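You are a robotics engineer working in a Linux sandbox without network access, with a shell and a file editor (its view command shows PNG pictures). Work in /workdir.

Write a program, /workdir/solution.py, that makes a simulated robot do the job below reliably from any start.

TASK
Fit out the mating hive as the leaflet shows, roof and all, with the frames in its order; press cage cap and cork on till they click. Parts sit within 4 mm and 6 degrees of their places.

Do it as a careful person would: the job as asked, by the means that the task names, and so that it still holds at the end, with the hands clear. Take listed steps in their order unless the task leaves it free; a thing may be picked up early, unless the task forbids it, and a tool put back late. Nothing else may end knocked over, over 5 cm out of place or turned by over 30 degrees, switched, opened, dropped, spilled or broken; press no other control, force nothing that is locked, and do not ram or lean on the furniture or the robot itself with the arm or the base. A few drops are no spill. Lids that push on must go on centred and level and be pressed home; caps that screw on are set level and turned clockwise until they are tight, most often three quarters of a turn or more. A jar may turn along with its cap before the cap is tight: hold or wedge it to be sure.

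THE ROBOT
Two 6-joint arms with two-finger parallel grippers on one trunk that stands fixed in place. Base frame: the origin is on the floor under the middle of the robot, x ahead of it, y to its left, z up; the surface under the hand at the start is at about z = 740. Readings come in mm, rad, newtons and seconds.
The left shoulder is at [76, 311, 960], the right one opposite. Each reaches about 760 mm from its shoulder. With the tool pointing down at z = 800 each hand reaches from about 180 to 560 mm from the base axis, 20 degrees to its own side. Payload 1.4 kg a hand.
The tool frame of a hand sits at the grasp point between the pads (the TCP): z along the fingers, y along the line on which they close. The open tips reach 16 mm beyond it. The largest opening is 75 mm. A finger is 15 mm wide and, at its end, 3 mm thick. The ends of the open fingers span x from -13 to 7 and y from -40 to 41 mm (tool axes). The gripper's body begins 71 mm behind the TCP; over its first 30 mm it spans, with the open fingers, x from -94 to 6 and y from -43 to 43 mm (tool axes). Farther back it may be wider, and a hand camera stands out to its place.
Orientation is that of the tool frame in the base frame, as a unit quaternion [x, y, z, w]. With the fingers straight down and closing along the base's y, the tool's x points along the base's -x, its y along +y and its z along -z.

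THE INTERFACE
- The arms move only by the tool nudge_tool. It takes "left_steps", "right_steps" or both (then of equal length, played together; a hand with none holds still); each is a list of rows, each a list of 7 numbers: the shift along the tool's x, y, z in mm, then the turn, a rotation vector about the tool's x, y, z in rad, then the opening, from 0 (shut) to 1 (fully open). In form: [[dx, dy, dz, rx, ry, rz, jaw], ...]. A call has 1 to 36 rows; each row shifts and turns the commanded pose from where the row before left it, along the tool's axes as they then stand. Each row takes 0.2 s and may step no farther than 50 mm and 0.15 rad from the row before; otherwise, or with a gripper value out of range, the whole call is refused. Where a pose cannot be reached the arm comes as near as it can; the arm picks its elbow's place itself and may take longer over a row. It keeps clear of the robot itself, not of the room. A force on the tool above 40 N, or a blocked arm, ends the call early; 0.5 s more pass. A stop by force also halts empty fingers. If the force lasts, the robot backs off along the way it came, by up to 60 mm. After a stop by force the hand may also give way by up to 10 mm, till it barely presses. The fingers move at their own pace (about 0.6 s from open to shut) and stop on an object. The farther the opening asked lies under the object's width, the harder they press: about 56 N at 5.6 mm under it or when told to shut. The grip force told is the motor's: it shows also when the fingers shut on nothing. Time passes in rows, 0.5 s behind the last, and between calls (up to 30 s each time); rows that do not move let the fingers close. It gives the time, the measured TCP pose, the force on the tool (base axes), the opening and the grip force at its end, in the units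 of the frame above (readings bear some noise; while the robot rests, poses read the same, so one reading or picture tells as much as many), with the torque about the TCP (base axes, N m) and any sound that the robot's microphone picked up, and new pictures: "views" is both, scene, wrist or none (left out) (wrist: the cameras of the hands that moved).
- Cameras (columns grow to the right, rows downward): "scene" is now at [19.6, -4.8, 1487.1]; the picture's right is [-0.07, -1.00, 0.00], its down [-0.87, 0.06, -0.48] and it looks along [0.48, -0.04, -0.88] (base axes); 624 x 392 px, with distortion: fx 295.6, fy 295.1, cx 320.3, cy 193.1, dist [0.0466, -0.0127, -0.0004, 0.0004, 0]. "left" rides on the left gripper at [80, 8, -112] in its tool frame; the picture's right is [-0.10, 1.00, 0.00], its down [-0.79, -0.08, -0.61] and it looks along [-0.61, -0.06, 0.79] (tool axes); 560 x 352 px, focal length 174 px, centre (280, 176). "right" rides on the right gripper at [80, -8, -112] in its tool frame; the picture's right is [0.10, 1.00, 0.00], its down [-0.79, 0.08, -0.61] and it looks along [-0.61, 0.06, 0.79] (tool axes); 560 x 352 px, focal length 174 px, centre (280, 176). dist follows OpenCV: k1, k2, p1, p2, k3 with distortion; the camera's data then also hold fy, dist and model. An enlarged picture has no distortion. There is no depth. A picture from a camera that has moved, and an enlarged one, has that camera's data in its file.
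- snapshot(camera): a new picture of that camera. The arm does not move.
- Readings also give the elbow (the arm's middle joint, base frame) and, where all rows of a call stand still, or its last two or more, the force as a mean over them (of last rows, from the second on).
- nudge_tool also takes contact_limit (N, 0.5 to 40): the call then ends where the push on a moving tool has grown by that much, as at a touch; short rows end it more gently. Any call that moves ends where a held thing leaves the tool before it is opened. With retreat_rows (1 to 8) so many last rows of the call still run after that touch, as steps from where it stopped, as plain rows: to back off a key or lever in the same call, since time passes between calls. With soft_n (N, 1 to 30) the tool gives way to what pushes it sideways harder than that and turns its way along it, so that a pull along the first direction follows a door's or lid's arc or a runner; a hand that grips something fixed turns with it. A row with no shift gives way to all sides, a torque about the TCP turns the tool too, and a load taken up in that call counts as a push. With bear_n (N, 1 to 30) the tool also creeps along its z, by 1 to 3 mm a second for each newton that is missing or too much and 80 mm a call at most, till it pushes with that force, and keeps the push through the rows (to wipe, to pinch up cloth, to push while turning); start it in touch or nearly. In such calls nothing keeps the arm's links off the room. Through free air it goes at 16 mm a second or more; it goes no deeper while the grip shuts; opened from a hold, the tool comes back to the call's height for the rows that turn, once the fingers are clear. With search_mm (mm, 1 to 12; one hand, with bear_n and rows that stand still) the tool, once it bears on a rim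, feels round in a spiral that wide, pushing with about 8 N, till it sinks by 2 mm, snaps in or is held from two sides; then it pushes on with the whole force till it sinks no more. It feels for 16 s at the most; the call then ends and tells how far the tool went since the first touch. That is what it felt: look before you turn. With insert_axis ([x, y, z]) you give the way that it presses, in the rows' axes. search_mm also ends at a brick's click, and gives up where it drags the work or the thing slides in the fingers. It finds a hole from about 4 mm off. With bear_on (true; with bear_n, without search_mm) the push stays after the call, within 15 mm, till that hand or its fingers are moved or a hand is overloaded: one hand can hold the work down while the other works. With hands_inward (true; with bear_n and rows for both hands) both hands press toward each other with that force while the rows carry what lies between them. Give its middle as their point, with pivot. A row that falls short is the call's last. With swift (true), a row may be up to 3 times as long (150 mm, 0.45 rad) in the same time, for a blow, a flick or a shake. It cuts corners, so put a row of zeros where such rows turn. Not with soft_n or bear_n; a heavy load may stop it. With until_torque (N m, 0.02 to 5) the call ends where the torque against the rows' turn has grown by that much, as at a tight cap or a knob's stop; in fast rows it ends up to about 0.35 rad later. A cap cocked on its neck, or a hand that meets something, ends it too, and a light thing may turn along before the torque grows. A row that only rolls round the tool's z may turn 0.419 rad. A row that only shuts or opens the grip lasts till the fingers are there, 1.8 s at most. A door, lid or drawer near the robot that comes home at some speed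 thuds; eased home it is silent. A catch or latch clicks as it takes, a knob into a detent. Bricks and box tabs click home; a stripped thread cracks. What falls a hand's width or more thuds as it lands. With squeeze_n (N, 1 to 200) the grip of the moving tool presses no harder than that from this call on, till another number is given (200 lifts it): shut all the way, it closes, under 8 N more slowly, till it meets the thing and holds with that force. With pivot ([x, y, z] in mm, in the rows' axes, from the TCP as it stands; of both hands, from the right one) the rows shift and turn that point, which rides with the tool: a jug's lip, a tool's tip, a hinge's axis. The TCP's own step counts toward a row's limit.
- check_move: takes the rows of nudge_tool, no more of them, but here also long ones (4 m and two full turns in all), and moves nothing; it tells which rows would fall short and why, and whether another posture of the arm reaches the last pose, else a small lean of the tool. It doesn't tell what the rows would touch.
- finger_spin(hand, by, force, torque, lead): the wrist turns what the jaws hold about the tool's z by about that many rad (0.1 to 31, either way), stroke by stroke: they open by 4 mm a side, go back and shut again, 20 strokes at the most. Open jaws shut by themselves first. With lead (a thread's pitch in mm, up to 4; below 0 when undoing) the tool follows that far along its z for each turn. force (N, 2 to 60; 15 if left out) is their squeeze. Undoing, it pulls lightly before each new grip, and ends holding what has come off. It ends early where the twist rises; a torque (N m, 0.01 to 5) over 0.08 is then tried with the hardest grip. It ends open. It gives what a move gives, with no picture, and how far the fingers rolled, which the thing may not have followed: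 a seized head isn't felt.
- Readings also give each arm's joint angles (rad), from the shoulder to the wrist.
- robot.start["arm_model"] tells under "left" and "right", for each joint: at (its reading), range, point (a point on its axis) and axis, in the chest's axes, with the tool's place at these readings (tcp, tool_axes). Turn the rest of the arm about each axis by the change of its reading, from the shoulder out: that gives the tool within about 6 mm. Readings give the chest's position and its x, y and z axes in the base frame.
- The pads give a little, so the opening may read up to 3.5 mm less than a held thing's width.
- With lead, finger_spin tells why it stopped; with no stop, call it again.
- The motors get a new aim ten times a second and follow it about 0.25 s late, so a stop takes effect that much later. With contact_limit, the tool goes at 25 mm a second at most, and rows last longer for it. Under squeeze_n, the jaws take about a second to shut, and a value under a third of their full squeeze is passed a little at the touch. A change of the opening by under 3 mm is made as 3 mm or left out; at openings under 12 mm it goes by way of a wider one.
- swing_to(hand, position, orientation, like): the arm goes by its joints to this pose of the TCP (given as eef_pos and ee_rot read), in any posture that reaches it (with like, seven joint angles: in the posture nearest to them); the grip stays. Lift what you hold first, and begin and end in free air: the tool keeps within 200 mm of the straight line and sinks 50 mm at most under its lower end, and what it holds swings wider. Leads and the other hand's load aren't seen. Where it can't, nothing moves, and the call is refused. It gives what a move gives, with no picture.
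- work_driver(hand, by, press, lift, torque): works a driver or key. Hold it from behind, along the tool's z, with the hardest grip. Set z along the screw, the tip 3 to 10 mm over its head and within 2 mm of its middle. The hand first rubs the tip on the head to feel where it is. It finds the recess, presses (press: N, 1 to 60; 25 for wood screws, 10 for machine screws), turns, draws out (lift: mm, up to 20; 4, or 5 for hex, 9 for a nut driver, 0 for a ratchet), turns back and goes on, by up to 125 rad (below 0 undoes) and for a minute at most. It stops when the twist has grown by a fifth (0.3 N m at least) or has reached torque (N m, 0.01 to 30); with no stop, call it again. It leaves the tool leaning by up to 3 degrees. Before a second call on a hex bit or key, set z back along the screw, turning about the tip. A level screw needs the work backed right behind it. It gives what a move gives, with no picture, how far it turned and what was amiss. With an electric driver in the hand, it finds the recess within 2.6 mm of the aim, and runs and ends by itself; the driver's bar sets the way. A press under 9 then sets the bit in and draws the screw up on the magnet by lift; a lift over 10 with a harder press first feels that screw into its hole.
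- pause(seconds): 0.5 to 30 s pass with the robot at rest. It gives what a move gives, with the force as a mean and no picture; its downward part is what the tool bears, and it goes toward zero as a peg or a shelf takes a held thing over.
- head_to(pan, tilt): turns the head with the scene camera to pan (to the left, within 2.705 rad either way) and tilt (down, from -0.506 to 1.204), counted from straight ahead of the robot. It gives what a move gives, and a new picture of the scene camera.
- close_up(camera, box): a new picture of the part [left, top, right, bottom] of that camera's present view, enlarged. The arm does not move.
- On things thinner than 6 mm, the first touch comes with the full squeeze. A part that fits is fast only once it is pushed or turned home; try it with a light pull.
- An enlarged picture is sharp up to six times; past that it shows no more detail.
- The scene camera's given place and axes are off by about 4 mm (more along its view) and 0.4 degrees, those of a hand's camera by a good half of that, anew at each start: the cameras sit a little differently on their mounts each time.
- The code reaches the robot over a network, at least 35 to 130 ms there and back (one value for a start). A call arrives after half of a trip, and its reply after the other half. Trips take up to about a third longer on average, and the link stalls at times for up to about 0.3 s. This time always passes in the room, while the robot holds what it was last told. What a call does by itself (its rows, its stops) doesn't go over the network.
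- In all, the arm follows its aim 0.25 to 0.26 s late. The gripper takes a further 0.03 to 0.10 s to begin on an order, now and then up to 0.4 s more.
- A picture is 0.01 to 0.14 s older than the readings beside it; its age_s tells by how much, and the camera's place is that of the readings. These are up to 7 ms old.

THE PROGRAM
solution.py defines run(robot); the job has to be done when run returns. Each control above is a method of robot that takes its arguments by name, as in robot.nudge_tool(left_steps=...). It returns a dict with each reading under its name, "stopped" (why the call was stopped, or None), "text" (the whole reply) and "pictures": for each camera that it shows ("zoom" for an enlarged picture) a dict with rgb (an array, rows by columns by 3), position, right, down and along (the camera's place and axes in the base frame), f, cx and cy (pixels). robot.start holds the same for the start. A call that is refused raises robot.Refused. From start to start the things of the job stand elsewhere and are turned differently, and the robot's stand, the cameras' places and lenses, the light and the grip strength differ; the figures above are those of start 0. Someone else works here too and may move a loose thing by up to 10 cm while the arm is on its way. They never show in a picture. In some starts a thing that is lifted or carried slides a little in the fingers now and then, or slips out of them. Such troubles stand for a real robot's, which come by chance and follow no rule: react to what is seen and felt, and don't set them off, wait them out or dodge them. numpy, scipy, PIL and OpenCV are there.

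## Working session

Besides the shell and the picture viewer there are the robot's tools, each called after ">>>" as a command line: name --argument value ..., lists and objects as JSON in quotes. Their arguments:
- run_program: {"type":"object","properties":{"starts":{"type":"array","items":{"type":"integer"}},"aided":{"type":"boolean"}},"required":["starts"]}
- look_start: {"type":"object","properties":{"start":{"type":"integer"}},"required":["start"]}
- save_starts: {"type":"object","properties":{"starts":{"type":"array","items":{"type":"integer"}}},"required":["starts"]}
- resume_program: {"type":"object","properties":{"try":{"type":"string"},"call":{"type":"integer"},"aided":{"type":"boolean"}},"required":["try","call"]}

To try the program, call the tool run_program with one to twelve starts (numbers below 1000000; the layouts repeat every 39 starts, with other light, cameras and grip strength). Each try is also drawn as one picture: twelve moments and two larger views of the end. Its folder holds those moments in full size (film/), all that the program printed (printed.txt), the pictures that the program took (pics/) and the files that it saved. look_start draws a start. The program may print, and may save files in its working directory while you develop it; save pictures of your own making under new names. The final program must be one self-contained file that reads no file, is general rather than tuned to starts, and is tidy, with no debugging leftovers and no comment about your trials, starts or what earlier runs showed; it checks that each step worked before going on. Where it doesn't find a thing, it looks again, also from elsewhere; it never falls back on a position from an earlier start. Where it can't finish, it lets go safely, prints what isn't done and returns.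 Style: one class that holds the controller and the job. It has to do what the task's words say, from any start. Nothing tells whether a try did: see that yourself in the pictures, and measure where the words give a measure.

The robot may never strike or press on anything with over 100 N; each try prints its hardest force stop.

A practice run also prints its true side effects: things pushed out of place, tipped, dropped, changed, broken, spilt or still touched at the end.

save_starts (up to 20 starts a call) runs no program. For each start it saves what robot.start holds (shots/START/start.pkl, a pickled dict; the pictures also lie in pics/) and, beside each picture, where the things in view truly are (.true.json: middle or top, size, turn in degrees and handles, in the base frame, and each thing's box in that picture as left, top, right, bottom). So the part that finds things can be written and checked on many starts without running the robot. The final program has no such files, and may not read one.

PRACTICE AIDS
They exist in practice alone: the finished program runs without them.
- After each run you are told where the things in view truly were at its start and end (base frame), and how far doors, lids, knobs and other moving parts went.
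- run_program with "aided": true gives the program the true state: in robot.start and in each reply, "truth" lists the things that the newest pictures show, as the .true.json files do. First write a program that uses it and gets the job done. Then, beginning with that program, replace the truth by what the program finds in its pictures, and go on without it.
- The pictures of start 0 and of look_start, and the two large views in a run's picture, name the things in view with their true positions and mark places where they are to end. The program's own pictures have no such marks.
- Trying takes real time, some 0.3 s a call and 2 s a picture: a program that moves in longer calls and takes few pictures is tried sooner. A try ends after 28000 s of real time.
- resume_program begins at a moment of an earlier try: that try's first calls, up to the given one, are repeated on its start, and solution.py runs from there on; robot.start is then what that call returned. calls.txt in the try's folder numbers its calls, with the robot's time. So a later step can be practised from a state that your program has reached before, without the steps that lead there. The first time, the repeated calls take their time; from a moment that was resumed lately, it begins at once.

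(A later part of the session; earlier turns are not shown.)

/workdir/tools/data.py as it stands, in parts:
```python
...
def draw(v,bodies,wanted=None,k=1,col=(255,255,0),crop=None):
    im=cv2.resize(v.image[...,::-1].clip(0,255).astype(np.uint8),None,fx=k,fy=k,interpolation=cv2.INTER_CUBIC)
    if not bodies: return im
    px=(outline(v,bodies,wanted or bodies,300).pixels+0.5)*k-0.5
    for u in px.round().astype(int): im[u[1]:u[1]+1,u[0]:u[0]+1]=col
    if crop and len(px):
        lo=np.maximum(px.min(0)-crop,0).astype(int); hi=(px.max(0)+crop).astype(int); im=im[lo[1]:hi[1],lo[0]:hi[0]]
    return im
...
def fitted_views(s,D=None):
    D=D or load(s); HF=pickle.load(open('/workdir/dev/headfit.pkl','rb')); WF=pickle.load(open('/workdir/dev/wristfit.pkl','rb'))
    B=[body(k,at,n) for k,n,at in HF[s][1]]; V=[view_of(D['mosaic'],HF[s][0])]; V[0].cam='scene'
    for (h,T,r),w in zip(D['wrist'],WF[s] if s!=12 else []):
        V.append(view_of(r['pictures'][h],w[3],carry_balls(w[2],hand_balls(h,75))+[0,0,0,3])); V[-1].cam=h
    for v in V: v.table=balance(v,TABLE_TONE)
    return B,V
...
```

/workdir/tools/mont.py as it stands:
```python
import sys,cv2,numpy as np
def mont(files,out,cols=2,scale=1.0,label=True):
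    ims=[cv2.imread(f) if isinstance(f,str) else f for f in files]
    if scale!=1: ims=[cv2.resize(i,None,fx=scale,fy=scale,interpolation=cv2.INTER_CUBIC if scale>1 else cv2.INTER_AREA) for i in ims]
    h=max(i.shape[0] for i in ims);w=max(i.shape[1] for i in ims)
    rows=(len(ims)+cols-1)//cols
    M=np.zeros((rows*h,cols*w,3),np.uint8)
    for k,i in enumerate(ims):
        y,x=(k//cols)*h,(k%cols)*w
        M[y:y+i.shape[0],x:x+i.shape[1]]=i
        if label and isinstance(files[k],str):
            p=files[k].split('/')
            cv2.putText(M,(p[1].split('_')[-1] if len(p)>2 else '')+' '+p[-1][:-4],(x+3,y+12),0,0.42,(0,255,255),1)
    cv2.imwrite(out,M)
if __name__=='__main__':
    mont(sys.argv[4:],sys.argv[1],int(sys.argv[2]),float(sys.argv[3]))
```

```bash
cd /workdir && cat src/40_fit.py src/50_find.py
```

```text
# ---------------------------------------------------------------- fitting shapes to pictures

TONES = np.array([[0.33, 0.45, 0.22], [1.0, -1.0, 0.0], [0.25, 0.35, -0.6]])  # from the logs of red, green, blue
TABLE_TONE = np.array([4.55, 0.32, 0.34])
PAINT_TONES, PAINT_SPREADS = np.split(np.array(list(COLOURS.values())), 2, axis=1)


def tones(colours):
    return np.log(colours.clip(0) + 8) @ TONES.T


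def tone_of(paint, normal):
    return PAINT_TONES[paint] + (1 - normal[..., 2:].clip(0)) * SIDE_SHADE


def camera_pose(picture):
    return frame_of(picture["position"], np.array(picture["down"]), np.array(picture["along"]))


def view_of(picture, at, blind=()):
    """A picture from a camera pose; blind lists the balls that hide parts of it."""
    blind = np.reshape(blind, (-1, 4))
    return Record(at=at, f=picture["f"], centre=np.array([picture["cx"], picture["cy"]]) - 0.5,
                  size=np.array(picture["rgb"].shape[1::-1]), table=TABLE_TONE,
                  blind=blind[np.linalg.norm(blind[:, :3] - at[:3, 3], axis=1) > 65],
                  image=cv2.GaussianBlur(picture["rgb"].astype(np.float32), (0, 0), 0.7))


def balance(view, usual):
    """The table's tone in a view: the commonest one near the usual one."""
    spots = np.array(list(product(np.arange(260, 860, 12), np.arange(-560, 560, 12), [TABLE])))
    seen = tones(sample(view.image, project(view, spots[in_sight(view, spots)])[0]))
    tone = usual
    for _ in range(8):
        weights = np.exp(-0.5 * (((seen - tone) / [0.25, 0.035, 0.035]) ** 2).sum(1))
        tone = (weights @ seen + 40 * usual) / (weights.sum() + 40)
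    return tone


def project(view, points):
    """Pixels and depths of points."""
    local = carry(inverse(view.at), points)
    return view.centre + view.f * local[..., :2] / local[..., 2:].clip(1), local[..., 2]


def sample(image, pixels):
    flat = pixels.reshape(-1, 2).astype(np.float32)
    rows = np.pad(flat, ((0, 1024 - len(flat) % 1024), (0, 0))).reshape(-1, 1024, 2)
    values = cv2.remap(image, rows, None, cv2.INTER_LINEAR, borderMode=cv2.BORDER_REPLICATE)
    return values.reshape(-1, *image.shape[2:])[:len(flat)].reshape(pixels.shape[:-1] + image.shape[2:])


def cast(eye, rays, bodies):
    """What unit rays from an eye meet first: distance, number of the body (-1 for none), paint and normal."""
    count = len(rays)
    far, who, paint, normal = np.full(count, 1e5), np.full(count, -1), np.zeros(count, int), np.tile(Z, (count, 1))
    for number, thing in enumerate(bodies):
        origin, local = carry(inverse(thing.at), eye), rays @ thing.at[:3, :3]
        offsets = thing.shape.middles - origin
        beyond = (offsets ** 2).sum(1) - (thing.shape.halves ** 2).sum(1)
        close = (offsets @ local.T > np.sqrt(beyond.clip(0))[:, None]) | (beyond < 0)[:, None]
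        for index in np.flatnonzero(close.any(1)):
            part, which = thing.shape.pieces[index], np.flatnonzero(close[index])
            slope = local[which] @ part.planes[:, :3].T + 1e-12
            cuts = -(part.planes[:, :3] @ origin + part.planes[:, 3]) / slope
            entries = np.where(slope < 0, cuts, -1e9)
            entry = entries.max(1)
            hit = (entry > 1) & (entry < np.minimum(np.where(slope < 0, 1e9, cuts).min(1), far[which]))
            which = which[hit]
            far[which], who[which], paint[which] = entry[hit], number, part.paint
            normal[which] = part.planes[entries[hit].argmax(1), :3] @ thing.at[:3, :3].T
    return far, who, paint, normal


def in_sight(view, points, border=4):
    """Whether points lie in the picture and behind none of its blind balls."""
    pixels, depth = project(view, points)
    offsets, middles = points - view.at[:3, 3], view.blind[:, :3] - view.at[:3, 3]
    along = unit(offsets) @ middles.T
    hidden = (((middles ** 2).sum(1) - along ** 2 < view.blind[:, 3] ** 2) & (along > 0)
              & (along < np.linalg.norm(offsets, axis=-1, keepdims=True) + view.blind[:, 3]))
    return (depth > 25) & ((pixels > border) & (pixels < view.size - border)).all(-1) & ~hidden.any(-1)


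def outline(view, bodies, wanted, points_each=220):
    """Points on those edges of the wanted bodies that should show, with what lies to both sides of each."""
    eye, points, tangents, owners = view.at[:3, 3], [], [], []
    for number, thing in enumerate(bodies):
        if not any(thing is other for other in wanted):
            continue
        edges = thing.shape.edges
        facing = np.einsum("ek,efk->ef", carry(inverse(thing.at), eye) - edges[:, 0], edges[:, 2:]) > 0
        sharp = (edges[:, 2] * edges[:, 3]).sum(1) < 0.7
        ends = carry(thing.at, edges[(facing.sum(1) == 1) | (facing.all(1) & sharp), :2])
        lengths = np.linalg.norm(np.diff(project(view, ends)[0], axis=1)[:, 0], axis=1).clip(0, 900)
        step = np.clip(lengths.sum() / points_each / 2, 2.5, 14)
        marks, bounds = np.arange(step / 2, lengths.sum(), step), np.cumsum(lengths)
        edge = np.searchsorted(bounds, marks)
        tangent = ends[edge, 1] - ends[edge, 0]
        points.append(ends[edge, 1] - tangent * ((bounds[edge] - marks) / lengths[edge])[:, None])
        tangents.append(tangent)
        owners.append(np.full(len(edge), number))
    keep = in_sight(view, np.concatenate(points))
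    points, tangents, owners = (np.concatenate(rows)[keep] for rows in (points, tangents, owners))
    across = unit(np.cross(points - eye, tangents))
    rays = unit(np.r_[points - 0.06 * across, points + 0.06 * across] - eye)
    far, who, paint, normal = (v.reshape(2, len(points), *v.shape[1:]) for v in cast(eye, rays, bodies))
    keep = ((np.abs(far.min(0) - np.linalg.norm(points - eye, axis=1)) < 1) & (who == owners).any(0)
            & (((normal[0] * normal[1]).sum(1) < 0.85) | (paint[0] != paint[1]) | (np.abs(far[0] - far[1]) > 2)))
    points, across = points[keep], across[keep]
    pixels, depth = project(view, points)
    flat = across @ view.at[:3, :2]
    push = across * (view.f / depth / np.linalg.norm(flat, axis=1))[:, None]
    return Record(points=points, tangents=unit(tangents[keep]), owner=owners[keep], pixels=pixels, across=unit(flat), scale=view.f / depth,
                  slopes=np.c_[push, np.cross(points, push)], paint=paint[:, keep], normal=normal[:, keep])


def edge_weight(marks, before, after, strength):
    """How much a step in tone looks like the edge that the outline expects there."""
    wanted, spreads = tone_of(marks.paint, marks.normal)[:, :, None], PAINT_SPREADS[marks.paint][:, :, None]
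    step, seen = wanted[1] - wanted[0], (after - before) * [1, 3, 3]
    misfit = np.log1p((((np.array([before, after]) - wanted) / (spreads + 0.15 * np.abs(step))) ** 2).mean(-1)).sum(0)
    step = step * [1, 3, 3]
    alike = (seen * step).sum(-1) / (np.linalg.norm(seen, axis=-1) + 0.03) / (np.linalg.norm(step, axis=-1) + 0.15)
    return 1 / (1 + np.exp(4.1 - 8 * strength / (strength + 0.1) + 0.8 * misfit - 1.3 * alike))


def crossings(view, marks, reach):
    """For each outline point the likeliest edges across it within reach: offsets (px) and weights."""
    offsets = np.arange(-reach - 4, reach + 5)
    line = marks.pixels[:, None] + offsets[:, None] * marks.across[:, None]
    aside = marks.across[:, None, ::-1] * [-1.5, 1.5]
    colour = sum(sample(view.image, line + k * aside) for k in (-1, 0, 1)) / 3
    rise = (colour[:, 2:] - colour[:, :-2]) / (cv2.blur(colour, (5, 1))[:, 1:-1] + 8)
    strength = np.linalg.norm(rise @ TONES.T * [1, 1.5, 1.5], axis=2)
    left, middle, right = strength[:, 2:-4], strength[:, 3:-3], strength[:, 4:-2]
    tone = tones(colour) - view.table
    weight = edge_weight(marks, tone[:, 2:-6], tone[:, 6:-2], middle) * ((middle >= left) & (middle > right))
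    best = np.argsort(-weight, axis=1)[:, :3 + reach // 10]
    places = offsets[4:-4] + (0.5 * (left - right) / np.minimum(left - 2 * middle + right, -1e-6)).clip(-1, 1)
    return np.take_along_axis(places, best, 1), np.take_along_axis(weight, best, 1)


def agree(slopes, places, weights, blur, worth, start, guesses):
    """Refines guesses for the unknowns till the outline lies on edges; gives the best and its covariance."""
    def pull(values, width):
        return weights * np.exp(-0.5 * ((places - (values @ slopes.T)[..., None]) / width[:, None]) ** 2)

    def merit(values, width):
        return np.log(0.1 + pull(values, width).sum(-1)) @ worth - 0.5 * ((start + values) ** 2).sum(-1)

    spread = np.sqrt(np.mean(((guesses - guesses[0]) @ slopes.T) ** 2))
    wide = np.clip(spread / 4, 2, 7)
    values = guesses[np.argsort(-merit(guesses, np.hypot(blur, wide)))[:12]]
    values[-1] = guesses[0]
    for extra in wide * np.array([1, 0.85, 0.7, 0.55, 0.4, 0.3, 0.2, 0.1, 0, 0, 0]):
        width = np.hypot(blur, extra)
        pulls = pull(values, width)
        share = worth / width ** 2 / (0.1 + pulls.sum(-1))
        stiffness = (slopes.T * (share * pulls.sum(-1))[:, None]) @ slopes + np.eye(len(start))
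        values = np.linalg.solve(stiffness, (share * (pulls * places).sum(-1) @ slopes - start)[..., None])[..., 0]
    best = merit(values, blur).argmax()
    return values[best], np.linalg.inv(stiffness[best]), pull(values[best], 1.5 * blur).max(-1)


def fit(views, bodies, wanted, play, rounds=3):
    """Moves bodies and cameras till the wanted bodies' outlines lie on the edges in the views.

    play lists what may move together, and by which twists (one standard deviation each).
    Gives the amounts of these twists, their covariance, and for each wanted body's name how well it
    is borne out (0 to 1) and by how many points.
    """
    count = sum(twists.shape[1] for _, twists in play)
    movers, column = {}, 0
    for members, twists in play:
        for member in members:
            moves = movers.setdefault(id(member), (member, member.at, np.zeros((6, count))))[2]
            moves[:, column:column + twists.shape[1]] = twists
        column += twists.shape[1]

    def moves_of(member):
        return movers[id(member)][2] if id(member) in movers else np.zeros((6, count))

    body_moves = np.array([moves_of(thing) for thing in bodies])
    amounts, covariance, dice = np.zeros(count), np.eye(count), np.random.default_rng(0)
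    owners = support = np.zeros(0)
    for stage in range(rounds):
        rows = []
        for view in views:
            marks = outline(view, bodies, wanted, 220 if stage else 110)
            if len(marks.points):
                slopes = np.einsum("nt,ntk->nk", marks.slopes, body_moves[marks.owner] - moves_of(view))
                spread = np.percentile(np.linalg.norm(slopes, axis=1), 90)
                rows.append((view, marks, slopes, np.clip(2.2 * spread / 4 ** stage, 6, 70)))
        if not rows:
            break
        reach = int(max(row[3] for row in rows))
        places, weights = (np.concatenate(column) for column in zip(*[crossings(v, m, reach) for v, m, _, _ in rows]))
        slopes, owners = np.concatenate([row[2] for row in rows]), np.concatenate([row[1].owner for row in rows])
        blur = np.hypot(0.7, 0.4 * np.concatenate([row[1].scale for row in rows]))
        guesses = dice.normal(size=((700, 60, 12)[min(stage, 2)], count)) / 4 ** stage
        guesses[0] = 0
        step, covariance, support = agree(slopes.astype(np.float32), places.astype(np.float32), weights, blur,
                                          np.full(len(blur), 0.25), amounts, guesses.astype(np.float32))
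        amounts = amounts + step
        for member, start, moves in movers.values():
            member.at = motion(moves @ amounts) @ start
    borne = {thing.name: (support[owners == n].sum() / max((owners == n).sum(), 1), int((owners == n).sum()))
             for n, thing in enumerate(bodies) if any(thing is other for other in wanted)}
    return Record(amounts=amounts, covariance=covariance, borne=borne)


def stitch(pictures):
    """One picture from enlarged parts of the same view."""
    f = np.mean([p["f"] for p in pictures])
    low = np.min([-f / p["f"] * np.array([p["cx"], p["cy"]]) for p in pictures], axis=0)
    high = np.max([f / p["f"] * (np.array(p["rgb"].shape[1::-1]) - [p["cx"], p["cy"]]) for p in pictures], axis=0)
    size = tuple(int(v) for v in high - low)
    total, weights = np.zeros((*size[::-1], 3), np.float32), np.full((*size[::-1], 1), 1e-9, np.float32)
    for p in pictures:
        k = f / p["f"]
        warp = np.array([[k, 0, k * (0.5 - p["cx"]) - low[0] - 0.5], [0, k, k * (0.5 - p["cy"]) - low[1] - 0.5]])
        weight = cv2.warpAffine(np.ones(p["rgb"].shape[:2], np.float32), warp, size, borderValue=1e-6)[..., None]
        total += weight * cv2.warpAffine(p["rgb"], warp, size, flags=cv2.INTER_CUBIC, borderMode=cv2.BORDER_REPLICATE)
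        weights += weight
    return {**pictures[0], "rgb": total / weights, "f": f, "cx": -low[0], "cy": -low[1]}


# ---------------------------------------------------------------- finding things in pictures

def colour_odds(tone, paint, side):
    """Log odds that a tone is that of a paint on a level or an upright face, and not background."""
    def density(middle, spread):
        return np.exp(-0.5 * (((tone - middle) / spread) ** 2).sum(-1)) / np.prod(spread, axis=-1)

    background = 0.7 * density(PAINT_TONES[0], PAINT_SPREADS[0]) + 40
    own = density(PAINT_TONES[paint] + np.multiply.outer(side, SIDE_SHADE), PAINT_SPREADS[paint])
    return np.log(own / background + 0.15).clip(max=2)


def faces(view, bodies, thing, count):
    """Points spread over what shows of a body's faces: where, their paint, and whether they are upright."""
    corners = project(view, carry(thing.at, thing.shape.hull))[0].clip(-2000, 3000)
    steps = np.arange(8 * count)[:, None] * [0.7549, 0.5698] % 1
    pixels = corners.min(0) + steps * np.ptp(corners, axis=0)
    rays = unit(np.c_[(pixels - view.centre) / view.f, np.ones(len(pixels))]) @ view.at[:3, :3].T
    rays = rays[cast(view.at[:3, 3], rays, [thing])[1] == 0][:count]
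    far, who, paint, normal = cast(view.at[:3, 3], rays, [thing] + [other for other in bodies if other is not thing])
    points = view.at[:3, 3] + far[:, None] * rays
    seen = (who == 0) & in_sight(view, points)
    return Record(points=points[seen], paint=paint[seen], side=normal[seen, 2] < 0.5, share=seen.sum() / max(len(rays), 1))


def proof(views, bodies, thing):
    """How well the views bear a body out: by edges and by colour (each about 0 to 1), and how much of it shows."""
    edges, colours, share = [], [], 0
    for view in views:
        marks, face = outline(view, bodies, [thing], 120), faces(view, bodies, thing, 150)
        if len(marks.points) and len(face.points):
            places, weights = crossings(view, marks, 4)
            edges += list((weights * np.exp(-0.5 * places ** 2 / (1 + (0.6 * marks.scale[:, None]) ** 2))).max(1))
            seen = tones(sample(view.image, project(view, face.points)[0])) - view.table
            off = (seen - PAINT_TONES[face.paint] - np.outer(face.side, SIDE_SHADE)) / PAINT_SPREADS[face.paint]
            colours += list(1 / (1 + ((off ** 2).mean(1) / 3) ** 2))
            share = max(share, face.share)
    return Record(edges=sum(edges) / (len(edges) + 4), colour=sum(colours) / (len(colours) + 4), share=share)


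def clues(view, known, spots):
    """A coarse copy of a view, with its tones and its edges by direction; what known bodies cover is blank."""
    shrink = min(1, 0.7 * np.median(np.linalg.norm(spots - view.at[:3, 3], axis=1)) / view.f)
    image = cv2.resize(view.image, None, fx=shrink, fy=shrink, interpolation=cv2.INTER_AREA)
    small = Record(at=view.at, f=view.f * shrink, centre=(view.centre + 0.5) * shrink - 0.5)
    covered = np.zeros(image.shape[:2], np.uint8)
    covered[[0, -1]] = covered[:, [0, -1]] = 1
    for thing in known:
        for part in thing.shape.pieces:
            pixels, depth = project(small, carry(thing.at, part.corners))
            if depth.min() > 5:
                cv2.fillConvexPoly(covered, cv2.convexHull(pixels.round().astype(np.int32)), 1)
    for pixel, depth, radius in zip(*project(small, view.blind[:, :3]), view.blind[:, 3]):
        if depth > radius:
            cv2.circle(covered, tuple(int(v) for v in pixel), int(radius * small.f / depth), 1, -1)
    small.free = 1 - cv2.dilate(covered, np.ones((5, 5), np.uint8))
    small.tone = (tones(image) - view.table).astype(np.float32)
    gx, gy = (cv2.Sobel(small.tone * np.float32([1, 2, 2]), -1, *order) / 4 for order in ((1, 0), (0, 1)))
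    xx, yy, xy = (gx * gx).sum(-1), (gy * gy).sum(-1), (gx * gy).sum(-1)
    strength, angle = np.sqrt(xx + yy), np.arctan2(2 * xy, xx - yy)
    strength = strength ** 2 / (strength ** 2 + 0.015) * small.free
    small.edges = [strength * np.exp(3 * np.cos(angle - k * np.float32(np.pi / 4)) - 3) for k in range(8)]
    return small


def candidates(view, known, kind, rests, near, reach):
    """The poses, resting in one of the given ways within reach of a place, that suit a view best."""
    radius = np.linalg.norm(SHAPES[kind].half)
    step = np.clip(radius / 11, 3, 9)
    spots = np.array(list(product(*[np.arange(c - r, c + r + 1, step) for c, r in zip(near, reach)], [0])))
    pixels, depth = project(view, spots + [0, 0, TABLE])
    spots = spots[(depth > 40) & ((pixels > -20) & (pixels < view.size + 20)).all(1)]
    if not len(spots):
        return []
    small = clues(view, known, spots + [0, 0, TABLE])
    disc = cv2.getStructuringElement(cv2.MORPH_ELLIPSE, (int(0.6 * step) * 2 + 1,) * 2)
    maps = [cv2.blur(cv2.dilate(edge, disc), (3, 3)) for edge in small.edges]
    clutter = 0.12 + 0.8 * np.mean(maps, axis=0)
    maps = [2 * (edge - clutter) * small.free for edge in maps]
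    paints = sorted({part.paint for part in SHAPES[kind].pieces})
    maps += [0.5 * colour_odds(small.tone, paint, side) * small.free for paint in paints for side in (0, 1)]
    maps, (height, width) = np.array(maps, np.float32).ravel(), small.free.shape
    lens = np.array([[small.f, 0, small.centre[0] + 0.5], [0, small.f, small.centre[1] + 0.5], [0, 0, 1]])
    lens, eye, found = lens @ view.at[:3, :3].T, view.at[:3, 3], []
    sight = eye - spots - [0, 0, TABLE]
    cells = np.round(unit(sight)[:, :2] / 0.35) @ [1, 100]
    for rest in rests:
        sweep = 2 * np.pi / (len(likenesses(kind)) if rest[2, 2] > 0.99 else 1)
        yaws = np.linspace(0, sweep, int(np.ceil(sweep * radius / step / 1.5)), endpoint=False)
        patterns = {}
        for cell in np.unique(cells):
            here = spots[cells == cell]
            base, toward = ((here - eye) @ lens.T).astype(np.float32), unit(sight[cells == cell].mean(0))
            for yaw in yaws:
                key = round(wrap(np.arctan2(toward[1], toward[0]) - yaw) / 0.4), round(np.arcsin(toward[2]) / 0.25)
                if key not in patterns:
                    patterns[key] = pattern(kind, rest, key[0] * 0.4, key[1] * 0.25)
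                marks, face = patterns[key]
                turned = spin(Z, yaw)
                ends = project(small, carry(turned, np.array([marks[0], marks[0] + marks[1]])) + here.mean(0))[0]
                layer = np.r_[np.round(np.arctan2(*(ends[1] - ends[0]).T[::-1]) * 8 / np.pi + 4) % 8,
                              8 + 2 * np.searchsorted(paints, face.paint) + face.side].astype(np.int32)
                own = (carry(turned, np.r_[marks[0], face.points]) @ lens.T).astype(np.float32)
                nearness = 1 / np.maximum(own[:, 2:] + base[:, 2], 1)
                column, row = (((own[:, k, None] + base[:, k]) * nearness).clip(0, size - 1).astype(np.int32)
                               for k, size in enumerate((width, height)))
                score = maps.take(row * width + column + (layer * height * width)[:, None]).mean(0)
                found += [(score[i], pose(here[i]) @ turned @ rest) for i in np.argsort(-score)[:2] if score[i] > 0.02]
    hull, best = SHAPES[kind].hull, []
    for _, at in sorted(found, key=lambda entry: -entry[0])[:200]:
        if all(mismatch(kind, at, other) > 2.5 * step for other in best):
            best.append(at)
    return best


def pattern(kind, rest, azimuth, elevation):
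    """Some edge points (with their directions) and face points of a resting thing, as seen from a direction."""
    thing = body(kind, rest)
    toward = np.array([np.cos(azimuth) * np.cos(elevation), np.sin(azimuth) * np.cos(elevation), np.sin(elevation)])
    view = Record(at=frame_of(carry(rest, thing.shape.middle) + 700 * toward, np.cross(toward, [0.01, 0, 1]), -toward),
                  f=1400, centre=np.full(2, 1000.0), size=np.full(2, 2000), blind=np.zeros((0, 4)))
    marks = outline(view, [thing], [thing], 60)
    some = np.linspace(0, len(marks.points) - 1, 40).astype(int)
    return (marks.points[some], marks.tangents[some]), faces(view, [thing], thing, 24)


def mismatch(kind, first, second):
    """How far the corners of a thing lie apart in two poses, allowing for its symmetry."""
    hull = SHAPES[kind].hull
    return np.linalg.norm(carry(first @ likenesses(kind), hull) - carry(second, hull), axis=-1).max(-1).min()


def on_table(thing, shift, turn):
    """The play of a thing that may slide and turn on its support."""
    return [thing], freedoms(pose(carry(thing.at, thing.shape.middle)), [shift, shift, 0, 0, 0, turn])


def search(views, known, kind, rests, near, reach, tries=5):
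    """The best supported pose of a thing near a place, with its proof; None if nothing there resembles it."""
    best = None
    for view in views:
        for at in candidates(view, known, kind, rests, near, reach)[:tries]:
            thing = body(kind, at)
            radius = np.linalg.norm(thing.shape.half)
            fit(views, known + [thing], [thing], [on_table(thing, 4, 5 / radius)], rounds=2)
            thing.proof = proof(views, known + [thing], thing)
            if best is None or credit(thing.proof) > credit(best.proof):
                best = thing
    return best


def credit(shown):
    return shown.edges * shown.colour ** 0.5 * min(1, 0.5 + shown.share)
```

```bash
cd /workdir && cat tools/data.py tools/t7.py tools/sum2.py build.py && python3 tools/sum2.py | head -80; cat dev/kin.py
```

```text
import sys; sys.path[:0]=['/workdir/dev','/workdir/tools']
import pickle,glob,json,time,os
import hive
from hive import *
from mont import mont
np.set_printoptions(precision=2,suppress=True,linewidth=170)
KIND={'hive box':'box','mouse guard':'guard','frame feeder':'feeder','feeder float':'float','queen cage':'cage','cage cap':'cap','feed cork':'cork','hive roof':'roof','frame rack':'rack'}
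def true_body(t):
    k=KIND.get(t['name'],t['name'])
    if k not in SHAPES: return None
    S=SHAPES[k]; R=spin(Z,t['yaw']*DEG)@spin(X,t['tilt']*DEG if k=='guard' else 0)
    at=pose(t['centre'])@R@pose(-S.middle)
    if t['tilt']==0: at[2,3]=t['foot_top_z'][0]
    elif k=='guard' and t['tilt']==60: at[2,3]-=carry(at,S.hull)[:,2].min()-740
    return body(k,at)
def true_bodies(lists):
    out=[]
    for L in lists:
        for t in L or []:
            b=true_body(t)
            if b is None: continue
            if any(o.kind==b.kind and (b.kind!='brood frame' or np.linalg.norm(o.at[:3,3]-b.at[:3,3])<15) for o in out): continue
            if any(o.kind==b.kind for o in out): b.name+=' 2'
            out.append(b)
    return out
def shots_truth(s): return [json.load(open(f))['things'] for f in glob.glob(f'/workdir/shots/{s%39}/pics/*.true.json')]
def load_pic(f):
    p={k:(np.array(v) if isinstance(v,list) else v) for k,v in json.load(open(f[:-4]+'.json')).items()}; p['rgb']=cv2.imread(f)[...,::-1].copy(); return p
SETS={int(d.split('start')[1]):d for d in sorted(glob.glob('/workdir/runs/010_*')+glob.glob('/workdir/runs/013_*'))}
def load(s):
    d=SETS[s]; f=d+'/data.pkl'; D=pickle.load(open(f,'rb')) if os.path.exists(f) else dict(wrist=[],scene=dict(truth=[]))
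    D['mosaic']=stitch([load_pic(d+'/pics/%03d_zoom.png'%k) for k in range(4,10)])
    D['bodies']=true_bodies([D['scene']['truth']]+shots_truth(s)+[w[2]['truth'] for w in D['wrist']]+[D.get('leaf',{}).get('truth')])
    return D
def read(r,h):
    return pose(r[h+'_eef_pos'],Rotation.from_quat(r[h+'_ee_rot']).as_rotvec())
def diff(A,B): return np.r_[B[:3,3]-A[:3,3],turn_of(B@inverse(A))/DEG]
def draw(v,bodies,wanted=None,k=1,col=(255,255,0),crop=None):
    im=cv2.resize(v.image[...,::-1].clip(0,255).astype(np.uint8),None,fx=k,fy=k,interpolation=cv2.INTER_CUBIC)
    if not bodies: return im
    px=(outline(v,bodies,wanted or bodies,300).pixels+0.5)*k-0.5
    for u in px.round().astype(int): im[u[1]:u[1]+1,u[0]:u[0]+1]=col
    if crop and len(px):
        lo=np.maximum(px.min(0)-crop,0).astype(int); hi=(px.max(0)+crop).astype(int); im=im[lo[1]:hi[1],lo[0]:hi[0]]
    return im
FLAT=lambda b,s=3,a=1.5:freedoms(pose(b.at[:3,3]),[s,s,0,0,0,a*DEG])
def fitted_views(s,D=None):
    D=D or load(s); HF=pickle.load(open('/workdir/dev/headfit.pkl','rb')); WF=pickle.load(open('/workdir/dev/wristfit.pkl','rb'))
    B=[body(k,at,n) for k,n,at in HF[s][1]]; V=[view_of(D['mosaic'],HF[s][0])]; V[0].cam='scene'
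    for (h,T,r),w in zip(D['wrist'],WF[s] if s!=12 else []):
        V.append(view_of(r['pictures'][h],w[3],carry_balls(w[2],hand_balls(h,75))+[0,0,0,3])); V[-1].cam=h
    for v in V: v.table=balance(v,TABLE_TONE)
    return B,V
def rays_of(v,px): return unit(np.c_[(px-v.centre)/v.f,np.ones(len(px))])@v.at[:3,:3].T
from data import *
ORDER=['box','roof','crown board','leaflet','foundation frame','honey frame','brood frame','brood frame','rack','feeder','parts block','cap','cage','guard','cork','landing board','float']
def rests(k):
    if 'frame' in k: return [resting(k,(0,0,0),750)]
    if k=='feeder': return [resting(k,(0,0,0),750),resting(k,(0,0,0))]
    if k=='guard': return [resting(k,(60,0,0))]
    return [resting(k,(0,0,0))]
for s in map(int,sys.argv[1:]):
    B,V=fitted_views(s); v=V[0]; known=[]; line=''; T=[]
    for k in ORDER:
        t=time.time(); b=search([v],known,k,rests(k),(560,0),(380,620)); T.append(time.time()-t)
        tr=[o for o in B if o.kind==k]; e=min([mismatch(k,b.at,o.at) for o in tr]+[999]) if b else 999
        line+=' %s%s'%(k[:4],'%.2f/%.2f/%.1f'%(b.proof.edges,b.proof.colour,b.proof.share) if b else '-')+('' if e<3 else '!%d'%e+('(%.1f)'%proof([v],B,tr[0]).share if tr else ''))
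        if b and credit(b.proof)>.3: b.name+=str(len(known)); known.append(b)
    print(s,'%.0fs'%sum(T),line)
print(np.array(T))
import json,glob,sys
names=['hive box','mouse guard','landing board','parts block','frame feeder','feeder float','queen cage','cage cap','feed cork','crown board','hive roof','frame rack']
print(names)
for s in range(40):
    th={}
    for c in ['scene','left','right']:
        d=json.load(open(f'shots/{s}/pics/000_{c}.true.json'))
        for t in d['things']:
            th[t['name']]=t
    o=[]
    for n in names:
        if n in th:
            t=th[n]; c=t['centre']
            o.append('%d,%d'%(c[0],c[1])+(',%d'%c[2] if n in('mouse guard','landing board') or t['tilt'] else '')+('' if n in('cage cap','feed cork') else '/%d'%t['yaw'])+('t%d'%t['tilt'] if t['tilt'] else ''))
        else: o.append('-')
    print(s,'|'.join(o))
import glob,sys
text=''.join(open(f).read() for f in sorted(glob.glob('/workdir/src/*.py')))
open('/workdir/dev/hive.py','w').write(text)
if len(sys.argv)>1:
    open('/workdir/solution.py','w').write(text+''.join('\n\n'+open('/workdir/dev/'+a+'.py').read() for a in sys.argv[1:] if a!='clean'))
['hive box', 'mouse guard', 'landing board', 'parts block', 'frame feeder', 'feeder float', 'queen cage', 'cage cap', 'feed cork', 'crown board', 'hive roof', 'frame rack']
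0 496,12/-83|760,351,745/-179t60|617,245,753/170|600,360/-90|321,204/1|642,-65/1|659,61/108|436,-223|345,-88|378,-388/-86|653,-393/-35|451,307/-97
1 578,-44/-88|-|-|-|539,201/-89|434,-20/6|796,139/23|380,52|442,-187|479,-369/-89|708,-384/-97|538,286/-89
2 469,-38/-89|-|561,196,753/-91|600,310/-90|363,173/-95|319,37/6|749,131/101|-|329,-109|380,-362/-91|619,-341/93|370,258/-95
3 470,-21/-21|459,441,745/-176t60|550,191,753/42|500,360/-90|430,514/-85|240,89/17|648,346/92|261,-38|254,-89|302,-318/-93|506,-317/-93|292,297/-88
4 609,-92/59|770,388,745/135t60|694,152,753/-119|-|393,58/-166|564,154/167|626,450/6|409,-150|407,-84|437,-410/-96|709,-425/17|440,276/-87
5 577,-67/95|541,258,745/106t60|680,192,753/66|-|403,-87/178|338,42/4|575,355/96|506,-274|332,-210|450,-450/-66|701,-433/-98|410,253/-87
6 528,-114/-92|739,1,745/-24t60|691,130,753/179|-|490,113/-97|367,-66/10|364,136/154|-|469,-290|436,-484/-93|655,-423/-85|500,198/-97
7 550,-111/-16|785,297,745/144t60|669,138,753/-76|600,260/-90|458,112/-83|373,-12/-3|657,343/-131|484,-289|319,-197|387,-471/-83|608,-424/-92|448,196/-83
8 501,-165/-83|689,296,745/-48t60|674,-7,753/-3|600,210/-90|348,-109/-8|645,-132/168|506,370/101|349,-294|318,-220|429,-467/-93|624,-458/-89|440,151/-86
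9 409,9/-100|516,478,760/-114t29|477,230,753/93|461,443/-88|315,299/-86|236,149/128|589,183/51|605,-154|236,-18|304,-292/-88|555,-331/-7|309,383/-86
10 383,-87/-94|428,351,745/104t60|566,-30,753/-21|500,260/-90|289,101/-85|224,-114/21|269,356/-85|-|256,-261|301,-442/-75|583,-481/-148|282,186/-85
11 393,-4/-87|567,98,745/-167t60|559,-82,753/-85|500,360/-90|319,222/-97|238,76/-162|197,303/-66|235,-97|221,-163|273,-326/-91|498,-320/-83|329,307/-97
12 543,-74/-98|757,136,745/-129t60|616,123,753/-161|600,260/-90|422,129/-79|330,-148/-5|-|396,-121|386,-251|395,-452/-88|616,-367/-84|406,212/-79
13 441,-139/-89|533,321,745/85t60|645,-6,753/-58|600,210/-90|405,86/-93|307,-281/170|684,184/-144|395,-334|307,-56|377,-499/-85|589,-441/-93|409,171/-93
14 476,-210/-9|647,226,745/-43t60|568,31,753/29|550,210/-90|378,79/-94|275,-83/-117|370,-36/63|505,-372|468,-34|354,-468/-85|559,-552/-92|383,164/-94
15 365,-79/-3|750,344,745/137t60|595,25,753/-17|550,360/-90|435,102/-70|287,92/19|622,133/-140|-|641,-77|360,-324/-93|596,-360/2|363,337/-68
16 568,-132/-93|651,102,745/-51t60|761,62,753/104|-|518,68/-89|421,-74/-20|733,-81/-25|497,-314|437,-300|477,-472/-94|686,-485/-85|517,153/-89
17 464,-40/95|470,436,745/-144t60|658,148,753/169|600,310/-90|656,-5/164|301,140/176|556,146/174|348,-208|325,-2|380,-377/-92|609,-350/-95|433,240/-83
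18 588,-62/-95|730,394,745/-97t60|634,175,753/55|-|445,162/-93|439,-129/-165|329,378/-154|344,66|389,-19|390,-391/-80|618,-367/-89|450,247/-93
19 508,60/166|495,257,745/-76t60|660,238,753/-12|550,410/-90|329,295/-86|276,116/45|447,399/-45|317,-124|330,-53|308,-360/-88|520,-292/-100|323,380/-86
20 436,50/-90|428,572,745/158t60|545,288,753/-9|550,410/-90|370,265/-88|295,87/-1|530,500/41|363,-111|258,177|325,-298/-91|546,-264/-99|367,350/-88
21 608,-37/166|667,252,745/-83t60|696,138,753/2|-|457,489/-103|408,26/7|580,506/63|416,-203|418,-129|425,-360/-94|640,-336/-95|431,255/-93
22 489,-10/-86|665,462,745/43t60|578,219,753/-44|600,360/-90|424,250/-83|323,-14/91|415,502/-86|380,-207|-|381,-372/-92|594,-324/-93|414,335/-83
23 463,30/-15|688,463,745/157t60|473,256,753/86|500,410/-90|306,283/-99|263,84/39|595,373/-131|299,-26|348,-190|259,-369/-90|559,-309/173|318,368/-99
24 443,-44/-98|391,479,745/175t60|581,183,753/-131|550,310/-90|370,163/-94|600,-37/15|728,283/-160|305,54|277,-159|356,-385/87|566,-340/-98|375,248/-94
25 490,-87/171|378,441,745/-103t60|549,201,753/177|550,310/-90|447,67/94|321,55/1|618,98/-110|319,-34|286,-157|342,-368/-87|547,-353/-86|370,250/-90
26 450,-59/-94|627,197,745/-2t60|631,-66,753/-120|-|376,157/-84|301,-95/-6|689,303/-175|331,-251|590,51|321,-422/-90|544,-338/-91|367,241/-84
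27 627,30/-174|639,472,745/91t60|706,215,753/-5|-|418,215/-91|407,80/-29|554,220/162|442,-40|362,-210|465,-389/-86|667,-228/-90|420,300/-91
28 620,-50/156|798,279,745/7t60|673,192,753/-163|-|443,193/-98|406,68/8|584,363/163|435,-59|411,-164|448,-417/-76|675,-324/-89|455,277/-98
29 434,-48/-90|-|582,79,753/94|550,310/-90|368,153/-103|278,-96/151|297,412/-44|-|332,-273|320,-463/93|534,-331/-82|387,236/-103
30 543,36/16|720,292,745/118t60|612,228,753/-81|-|445,257/-76|370,-146/-78|704,369/151|378,-67|342,-2|390,-355/-89|633,-265/-91|424,340/-76
31 386,-28/-91|634,291,745/-84t60|555,140,753/-99|500,310/-90|541,-24/-160|253,-38/0|468,163/-140|316,-186|267,-221|278,-402/-90|513,-322/-90|307,286/-84
32 342,-104/177|410,421,745/108t60|472,98,753/40|500,310/-90|273,190/-90|564,-176/-145|651,209/148|488,-236|362,93|296,-359/-89|579,-446/20|273,275/-90
33 445,-66/-165|620,257,745/-151t60|564,159,753/-164|525,283/-89|344,203/-74|239,15/86|607,369/121|255,-193|237,-59|271,-410/-90|498,-377/-92|320,285/-74
34 451,-108/-90|643,315,745/156t60|533,109,753/100|551,316/-106|359,134/-93|329,-86/-2|251,95/18|282,-156|298,15|334,-437/-95|566,-414/-91|363,219/-93
35 424,59/-95|674,452,745/-147t60|581,279,753/-144|550,410/-90|397,290/-87|280,-7/-4|597,115/-147|-|368,-128|352,-403/-99|574,-273/-93|392,375/-87
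36 487,-81/-87|700,215,745/-126t60|657,-27,753/163|600,260/-90|483,414/-113|342,-68/-10|638,138/12|-|338,-187|374,-400/-87|624,-398/-86|419,192/-95
37 514,-51/174|464,136,745/174t60|560,224,753/-94|550,360/-90|334,483/-102|305,59/113|572,106/-137|307,141|303,-37|335,-310/-91|555,-358/103|370,300/-90
38 485,-100/-90|561,137,745/155t60|680,33,753/-1|600,260/-90|420,113/-89|325,-46/-89|300,46/37|-|335,-187|380,-383/-86|652,-521/26|419,198/-89
39 496,12/-83|760,351,745/-179t60|617,245,753/170|600,360/-90|321,204/1|642,-65/1|659,61/108|436,-223|345,-88|378,-388/-86|653,-393/-35|451,307/-97
import numpy as np
from scipy.spatial.transform import Rotation as Rot
def pose(p=(0,0,0), R=None):
    T=np.eye(4); T[:3,3]=p
    if R is not None: T[:3,:3]=R
    return T
def rot(axis,ang):
    a=np.asarray(axis,float); return Rot.from_rotvec(a/np.linalg.norm(a)*ang).as_matrix()
def inv(T):
    R=T[:3,:3].T; return pose(-R@T[:3,3],R)
def reading(r,h):
    return pose(r[h+'_eef_pos'],Rot.from_quat(r[h+'_ee_rot']).as_matrix())
def diff(A,B):
    return np.r_[B[:3,3]-A[:3,3],np.degrees(Rot.from_matrix(B[:3,:3]@A[:3,:3].T).as_rotvec())]
def fk(m,q,chest=(0,0,960)):
    T=np.eye(4)
    for i in range(7):
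        a=np.array(m['axis'][i])
        if not a.any(): continue
        R=rot(a,q[i]-m['at'][i]); p=np.array(m['point'][i])
        T=T@pose(p-R@p,R)
    return pose(chest)@T@pose(m['tcp'],np.array(m['tool_axes']).T)
def tool(az,pitch,roll):
    "az: heading, pitch: lean forward from straight down, roll about tool z"
    D=np.diag([-1.,1,-1])
    return rot([0,0,1],np.radians(az))@rot([0,1,0],-np.radians(pitch))@D@rot([0,0,1],np.radians(roll))
def rows(A,B,jaw,step=30,turn=0.12):
    D=inv(A)@B
    rv=Rot.from_matrix(D[:3,:3]).as_rotvec()
    n=int(max(1,np.ceil(np.linalg.norm(D[:3,3])/step),np.ceil(np.linalg.norm(rv)/turn)))
    out=[]
    for i in range(n):
        Ri=Rot.from_rotvec(rv*i/n).as_matrix()
        out.append([*map(float,Ri.T@D[:3,3]/n),*map(float,rv/n),float(jaw)])
    return out

SIDE={'left':1,'right':-1}
LO=np.array([-2.5,-1.536,0.035,-1.536,-1.536,-2.059]); HI=np.array([2.5,2.059,3.054,1.536,1.536,2.059])
def joints(r,h):
    q=r[h+'_joint angles']; s=SIDE[h]
    return np.array([-s*q[0],q[1],q[3],q[4],s*(q[5]-np.pi/2),-s*q[6]])
def FK(h,q):
    e1=np.pi/2-q[1]; e2=e1+0.24-q[2]; e3=e1-q[2]-q[3]
    Rz=rot([0,0,1],q[0])
    W=np.array([60,300*SIDE[h],960.])+Rz@[20+264*np.cos(e1)+252.25*np.cos(e2)+74*np.cos(e3),0,264*np.sin(e1)+252.25*np.sin(e2)+74*np.sin(e3)]
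    R=Rz@rot([0,1,0],-(e3+np.pi/2))@rot([1,0,0],q[4])@np.diag([-1.,1,-1])@rot([0,0,1],q[5])
    return pose(W+R@[44,0,166.3],R)
def IK(h,T):
    T=np.asarray(T); R=T[...,:3,:3]; W=T[...,:3,3]-R@np.array([44,0,166.3])-[60,300*SIDE[h],960]
    az=np.arctan2(W[...,1],W[...,0]); c,s=np.cos(az),np.sin(az)
    loc=lambda v:(c*v[...,0]+s*v[...,1],-s*v[...,0]+c*v[...,1],v[...,2])
    zu,zn,zz=loc(R[...,2]); e3=np.arctan2(zz,zu); b=np.arcsin(np.clip(zn,-1,1))
    r=np.arctan2(loc(R[...,0])[1],loc(R[...,1])[1])
    u=np.hypot(W[...,0],W[...,1])-20-74*np.cos(e3); v=W[...,2]-74*np.sin(e3)
    k=(u*u+v*v-264**2-252.25**2)/(2*264*252.25); bend=np.arccos(np.clip(k,-1,1))
    e1=np.arctan2(v,u)+np.arctan2(252.25*np.sin(bend),264+252.25*np.cos(bend))
    q4=(e1-bend-0.24-e3+np.pi)%(2*np.pi)-np.pi
    q=np.stack([az,np.pi/2-e1,bend+0.24,q4,b,r],-1)
    ok=(np.abs(k)<1)&np.all((q>LO)&(q<HI),-1)
    return q,ok
def camera_of(h):
    s=SIDE[h]
    z=np.array([-0.61,-0.06*s,0.79]); x=np.array([-0.10*s,1,0]); z/=np.linalg.norm(z); x-=z*(x@z); x/=np.linalg.norm(x)
    return pose([80,8*s,-112],np.c_[x,np.cross(z,x),z])
def project(p,X):
    d=np.asarray(X,float)-p['position']; z=d@p['along']
    return np.stack([p['cx']+p['f']*(d@p['right'])/z,p['cy']+p['f']*(d@p['down'])/z],-1)
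def zoombox(p,X,zoom):
    H,W=p['rgb'].shape[:2]; u,v=project(p,X); w,h=int(round(W/zoom)),int(round(H/zoom))
    l=int(np.clip(u-w/2,0,W-w)); t=int(np.clip(v-h/2,0,H-h))
    return [l,t,l+w,t+h]
def swing(robot,h,C):
    return robot.swing_to(hand=h,position=C[:3,3].tolist(),orientation=Rot.from_matrix(C[:3,:3]).as_quat().tolist())
def FKb(h,Q):
    Q=np.atleast_2d(Q); n=len(Q)
    e1=np.pi/2-Q[:,1]; e2=e1+0.24-Q[:,2]; e3=e1-Q[:,2]-Q[:,3]
    u=20+264*np.cos(e1)+252.25*np.cos(e2)+74*np.cos(e3); v=264*np.sin(e1)+252.25*np.sin(e2)+74*np.sin(e3)
    W=np.c_[60+u*np.cos(Q[:,0]),300*SIDE[h]+u*np.sin(Q[:,0]),960+v]
    R=Rot.from_euler('ZYX',np.c_[Q[:,0],-(e3+np.pi/2),Q[:,4]]).as_matrix()@np.diag([-1.,1,-1])@Rot.from_euler('z',Q[:,5]).as_matrix()
    T=np.tile(np.eye(4),(n,1,1)); T[:,:3,:3]=R; T[:,:3,3]=W+R@np.array([44,0,166.3])
    return T
def viewpose(h,target,eye,zmin=950,xmax=640,seed=0):
    "joint vector whose wrist camera is near eye and sees target clear of the fingers"
    rng=np.random.default_rng(seed)
    Q=rng.uniform([-1.4,-0.5,0.5,-0.5,-1.2,-1.9],[1.4,1.4,2.4,1.45,1.2,1.9],(300000,6))
    T=FKb(h,Q); Cm=T@camera_of(h)
    d=np.einsum('nji,nj->ni',Cm[:,:3,:3],np.array(target)-Cm[:,:3,3])
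    u,v=174*d[:,0]/d[:,2],174*d[:,1]/d[:,2]
    ok=(d[:,2]>0)&(abs(u)<170)&(v<-60)&(v>-130)&(T[:,2,3]>zmin)&(Cm[:,2,3]>zmin)&(T[:,0,3]<xmax)&((T@[-90,0,-71,1])[:,0]<xmax+30)&((T@[-90,0,-71,1])[:,2]>zmin)
    c=np.linalg.norm(Cm[:,:3,3]-eye,axis=1)+0.1*abs(u)+1e5*~ok
    return Q[c.argmin()]
FING=[(x,r,z) for z,r,xs in ((14,2,(4,-4)),(6,2.5,(3.5,-5,-14)),(-2,3,(3,-6,-15,-23)),(-11,4.5,(2,-9,-20,-31)),(-21,7,(0,-13,-26,-39)),(-33,9.5,(-3,-20,-37,-54)),(-48,12,(-5,-24,-44,-64,-84))) for x in xs]
def spheres(h,w):
    S=[(x,s*(w/2+r),z,r) for x,r,z in FING for s in (1,-1)]
    S+=[(x,y,-69,14) for x in (-6,-31,-57,-82) for y in (-30,0,30)]+[(-44,0,z,32) for z in (-100,-135,-166)]+[(-82,0,-92,16),(81,8*SIDE[h],-116,17)]+[(x,0,-117,8) for x in (0,20,40,60)]
    return np.array(S,float)
def safeview(h,target,eye,truth,margin=25,zmin=790,seed=0,n=400000):
    rng=np.random.default_rng(seed)
    Q=rng.uniform([-1.4,-0.5,0.5,-0.5,-1.2,-1.9],[1.4,1.5,2.4,1.45,1.2,1.9],(n,6))
    T=FKb(h,Q); Cm=T@camera_of(h)
    d=np.einsum('nji,nj->ni',Cm[:,:3,:3],np.array(target)-Cm[:,:3,3])
    u,v=174*d[:,0]/d[:,2],174*d[:,1]/d[:,2]
    ok=(d[:,2]>0)&(abs(u)<170)&(v<-50)&(v>-130)
    c=np.linalg.norm(Cm[:,:3,3]-eye,axis=1)+0.1*abs(u)+1e5*~ok
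    S=spheres(h,75)
    for i in np.argsort(c)[:3000]:
        X=S[:,:3]@T[i,:3,:3].T+T[i,:3,3]; r=S[:,3]+margin
        if (X[:,2]-r<zmin).any() or ((X[:,0]-r<200)&(X[:,2]-r<930)).any() or (X[:,0]+r>680).any(): continue
        good=True
        for t in truth:
            L=(X-t['centre'])@rot([0,0,1],np.radians(t['yaw']))
            if (np.linalg.norm(np.maximum(np.abs(L)-np.array(t['size'])/2,0),axis=1)<r).any(): good=False;break
        if good and IK(h,pose([0,0,max(0,1000-T[i,2,3])])@T[i])[1]: return T[i]
```

View /workdir/start0/pics/000_scene.png

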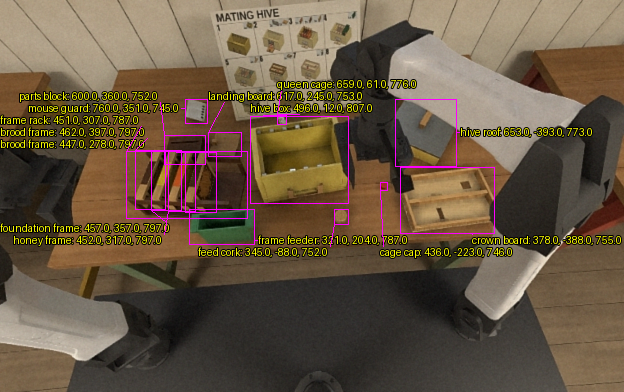

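```bash
cd /workdir && ls runs; ls runs/013_start1 runs/013_start1/pics; python3 - <<'E'
import sys; sys.path[:0]=['tools']
from data import *
B,V=fitted_views(0)
im=draw(V[0],None); print(im.shape)
cv2.imwrite('view/a.png',cv2.resize(im,None,fx=0.9,fy=0.9,interpolation=cv2.INTER_AREA))
E
cat solution.py
```

```text
002_start1
004_start0
005_start0
005_start1
006_start1
006_start2
006_start9
007_start0
008_start0
008_start11
009_start18
009_start22
010_start0
010_start1
010_start10
010_start11
010_start2
010_start3
010_start4
010_start5
010_start6
010_start7
010_start8
010_start9
011_start0
012_start0
013_start0
013_start1
013_start12
013_start14
013_start15
013_start16
013_start2
013_start20
013_start26
013_start29
runs/013_start1:
calls.txt
data.pkl
film
film.png
pics
printed.txt
solution.py

runs/013_start1/pics:
000_left.json
000_left.png
000_right.json
000_right.png
000_scene.json
000_scene.png
003_scene.json
003_scene.png
004_zoom.json
004_zoom.png
005_zoom.json
005_zoom.png
006_zoom.json
006_zoom.png
007_zoom.json
007_zoom.png
008_zoom.json
008_zoom.png
009_zoom.json
009_zoom.png
010_zoom.json
010_zoom.png
012_left.json
012_left.png
015_left.json
015_left.png
017_left.json
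017_left.png
020_left.json
020_left.png
023_right.json
023_right.png
026_right.json
026_right.png
028_right.json
028_right.png
(776, 1847, 3)
import sys; sys.path.insert(0,'/workdir/dev')
from kin import *
import pickle,time
np.set_printoptions(precision=2,suppress=True,linewidth=150)
def run(robot):
    log=dict(start={k:v for k,v in robot.start.items() if k!='pictures'},tiles=[],wrist=[],moves=[],t0=time.time())
    try: go(robot,log)
    finally: log['t1']=time.time(); pickle.dump(log,open('data.pkl','wb'))
def go(robot,log):
    rng=np.random.default_rng(int(robot.start['left_eef_pos'][1]*10))
    robot.swing_to(hand='right',position=[130,-560,1000],orientation=[0,1,0,0])
    robot.swing_to(hand='left',position=[130,560,1000],orientation=[0,1,0,0])
    r=robot.head_to(pan=0,tilt=0.95); pc=r['pictures']['scene']; log['scene']=r; truth=r['truth']
    uv=project(pc,[(x,y,z) for x,y,z in ((300,640,740),(300,-660,740),(190,0,740),(800,0,830))])
    lo,hi=np.maximum(uv.min(0),0),np.minimum(uv.max(0),(624,392))
    w=int(np.ceil(max((hi-lo)[0]/3,(hi-lo)[1]/2*1.6)/8)*8); hh=w*5//8
    l=int(np.clip((lo[0]+hi[0])/2-1.5*w,0,624-3*w)); t=int(np.clip((lo[1]+hi[1])/2-hh,0,392-2*hh))
    for j in range(2):
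        for i in range(3): log['tiles'].append(robot.close_up(camera='scene',box=[l+i*w,t+j*hh,l+i*w+w,t+j*hh+hh]))
    th={t['name']:t for t in truth}
    b=np.array(th['hive box']['centre']); k=np.array(th['honey frame']['centre']); c=np.array(th['crown board']['centre'])
    log['leaf']=robot.close_up(camera='scene',box=zoombox(pc,[b[0]+270,b[1]+40,920],3.5))
    if abs(b[0]-496)+abs(b[1]-12)<3: return boxtest(robot,log)
    for h,tg,eye in (('left',k+[130,0,-40],k+[110,20,290]),('left',b+[150,60,-60],b+[60,120,270]),('left',b+[-60,0,0],b+[-150,100,230]),('left',k,k+[-100,60,200]),
                     ('right',b+[150,-40,-60],b+[60,-100,270]),('right',c,c+[-30,60,240]),('right',b,b+[-100,-100,230])):
        T=safeview(h,tg,eye,truth,zmin=935,margin=15,seed=int(rng.integers(1000)),n=100000)
        if T is not None:
            try:
                swing(robot,h,T)
                log['wrist'].append((h,T,robot.nudge_tool(**{h+'_steps':[[0,0,0,0,0,0,1]]*2},views='wrist')))
            except robot.Refused as e: print(e)
        if tg is k: robot.swing_to(hand='left',position=[130,560,1000],orientation=[0,1,0,0])
def boxtest(robot,log):
    h='right'
    B=pose([496.5,12.5,740],rot([0,0,1],np.radians(-83)))@pose([0,4.5,0])
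    G=pose([111.8,0,118],np.array([[0,1,0],[1,0,0],[0,0,-1.]]).T)
    G=min([G@pose(R=rot([0,0,1],r)@rot([0,1,0],a)) for r in (0,np.pi) for a in (-.35,.35)],key=lambda g:IK(h,B@g)[0][3]+9*(not IK(h,B@g)[1]))
    C=pose([0,0,80])@B@G; r=swing(robot,h,C)
    def mv(T,jaw,tag,tail=2,**kw):
        nonlocal C
        r=robot.nudge_tool(**{h+'_steps':rows(C,T,jaw,12,0.06)[:32]+[[0,0,0,0,0,0,jaw]]*tail},**kw); C=T
        print(tag,IK(h,C)[1],diff(C,reading(r,h)),r[h+'_contact_force'],r[h+'_ft_torque'],r[h+'_opening'],r['stopped'],[(t['centre'],t['yaw'],t['tilt']) for t in r.get('truth') or [] if t['name']=='hive box'])
        log['moves'].append((tag,h,IK(h,C)[0],r)); return r
    mv(B@G,0.8,'down',views='wrist'); mv(B@G,0,'shut',4,views='both')
    B1=pose([-20,-30,0])@B; mv(B1@G,0,'slide',views='scene')
    B2=B1@pose(R=rot([0,0,1],-0.25)); mv(B2@G,0,'turn',views='scene')
    mv(pose([0,0,30])@B2@G,0,'lift',views='both'); mv(pose([0,0,60])@B2@G,0,'lift',views='both')
    B3=pose([-30,-40,0])@B@pose(R=rot([0,0,1],-0.9)); mv(pose([0,0,60])@B3@G,0,'turn',views='scene')
    mv(B3@G,0,'set',views='scene'); mv(B3@G,0.7,'open',4); mv(pose([0,0,80])@B3@G,0.7,'up',views='both')
```

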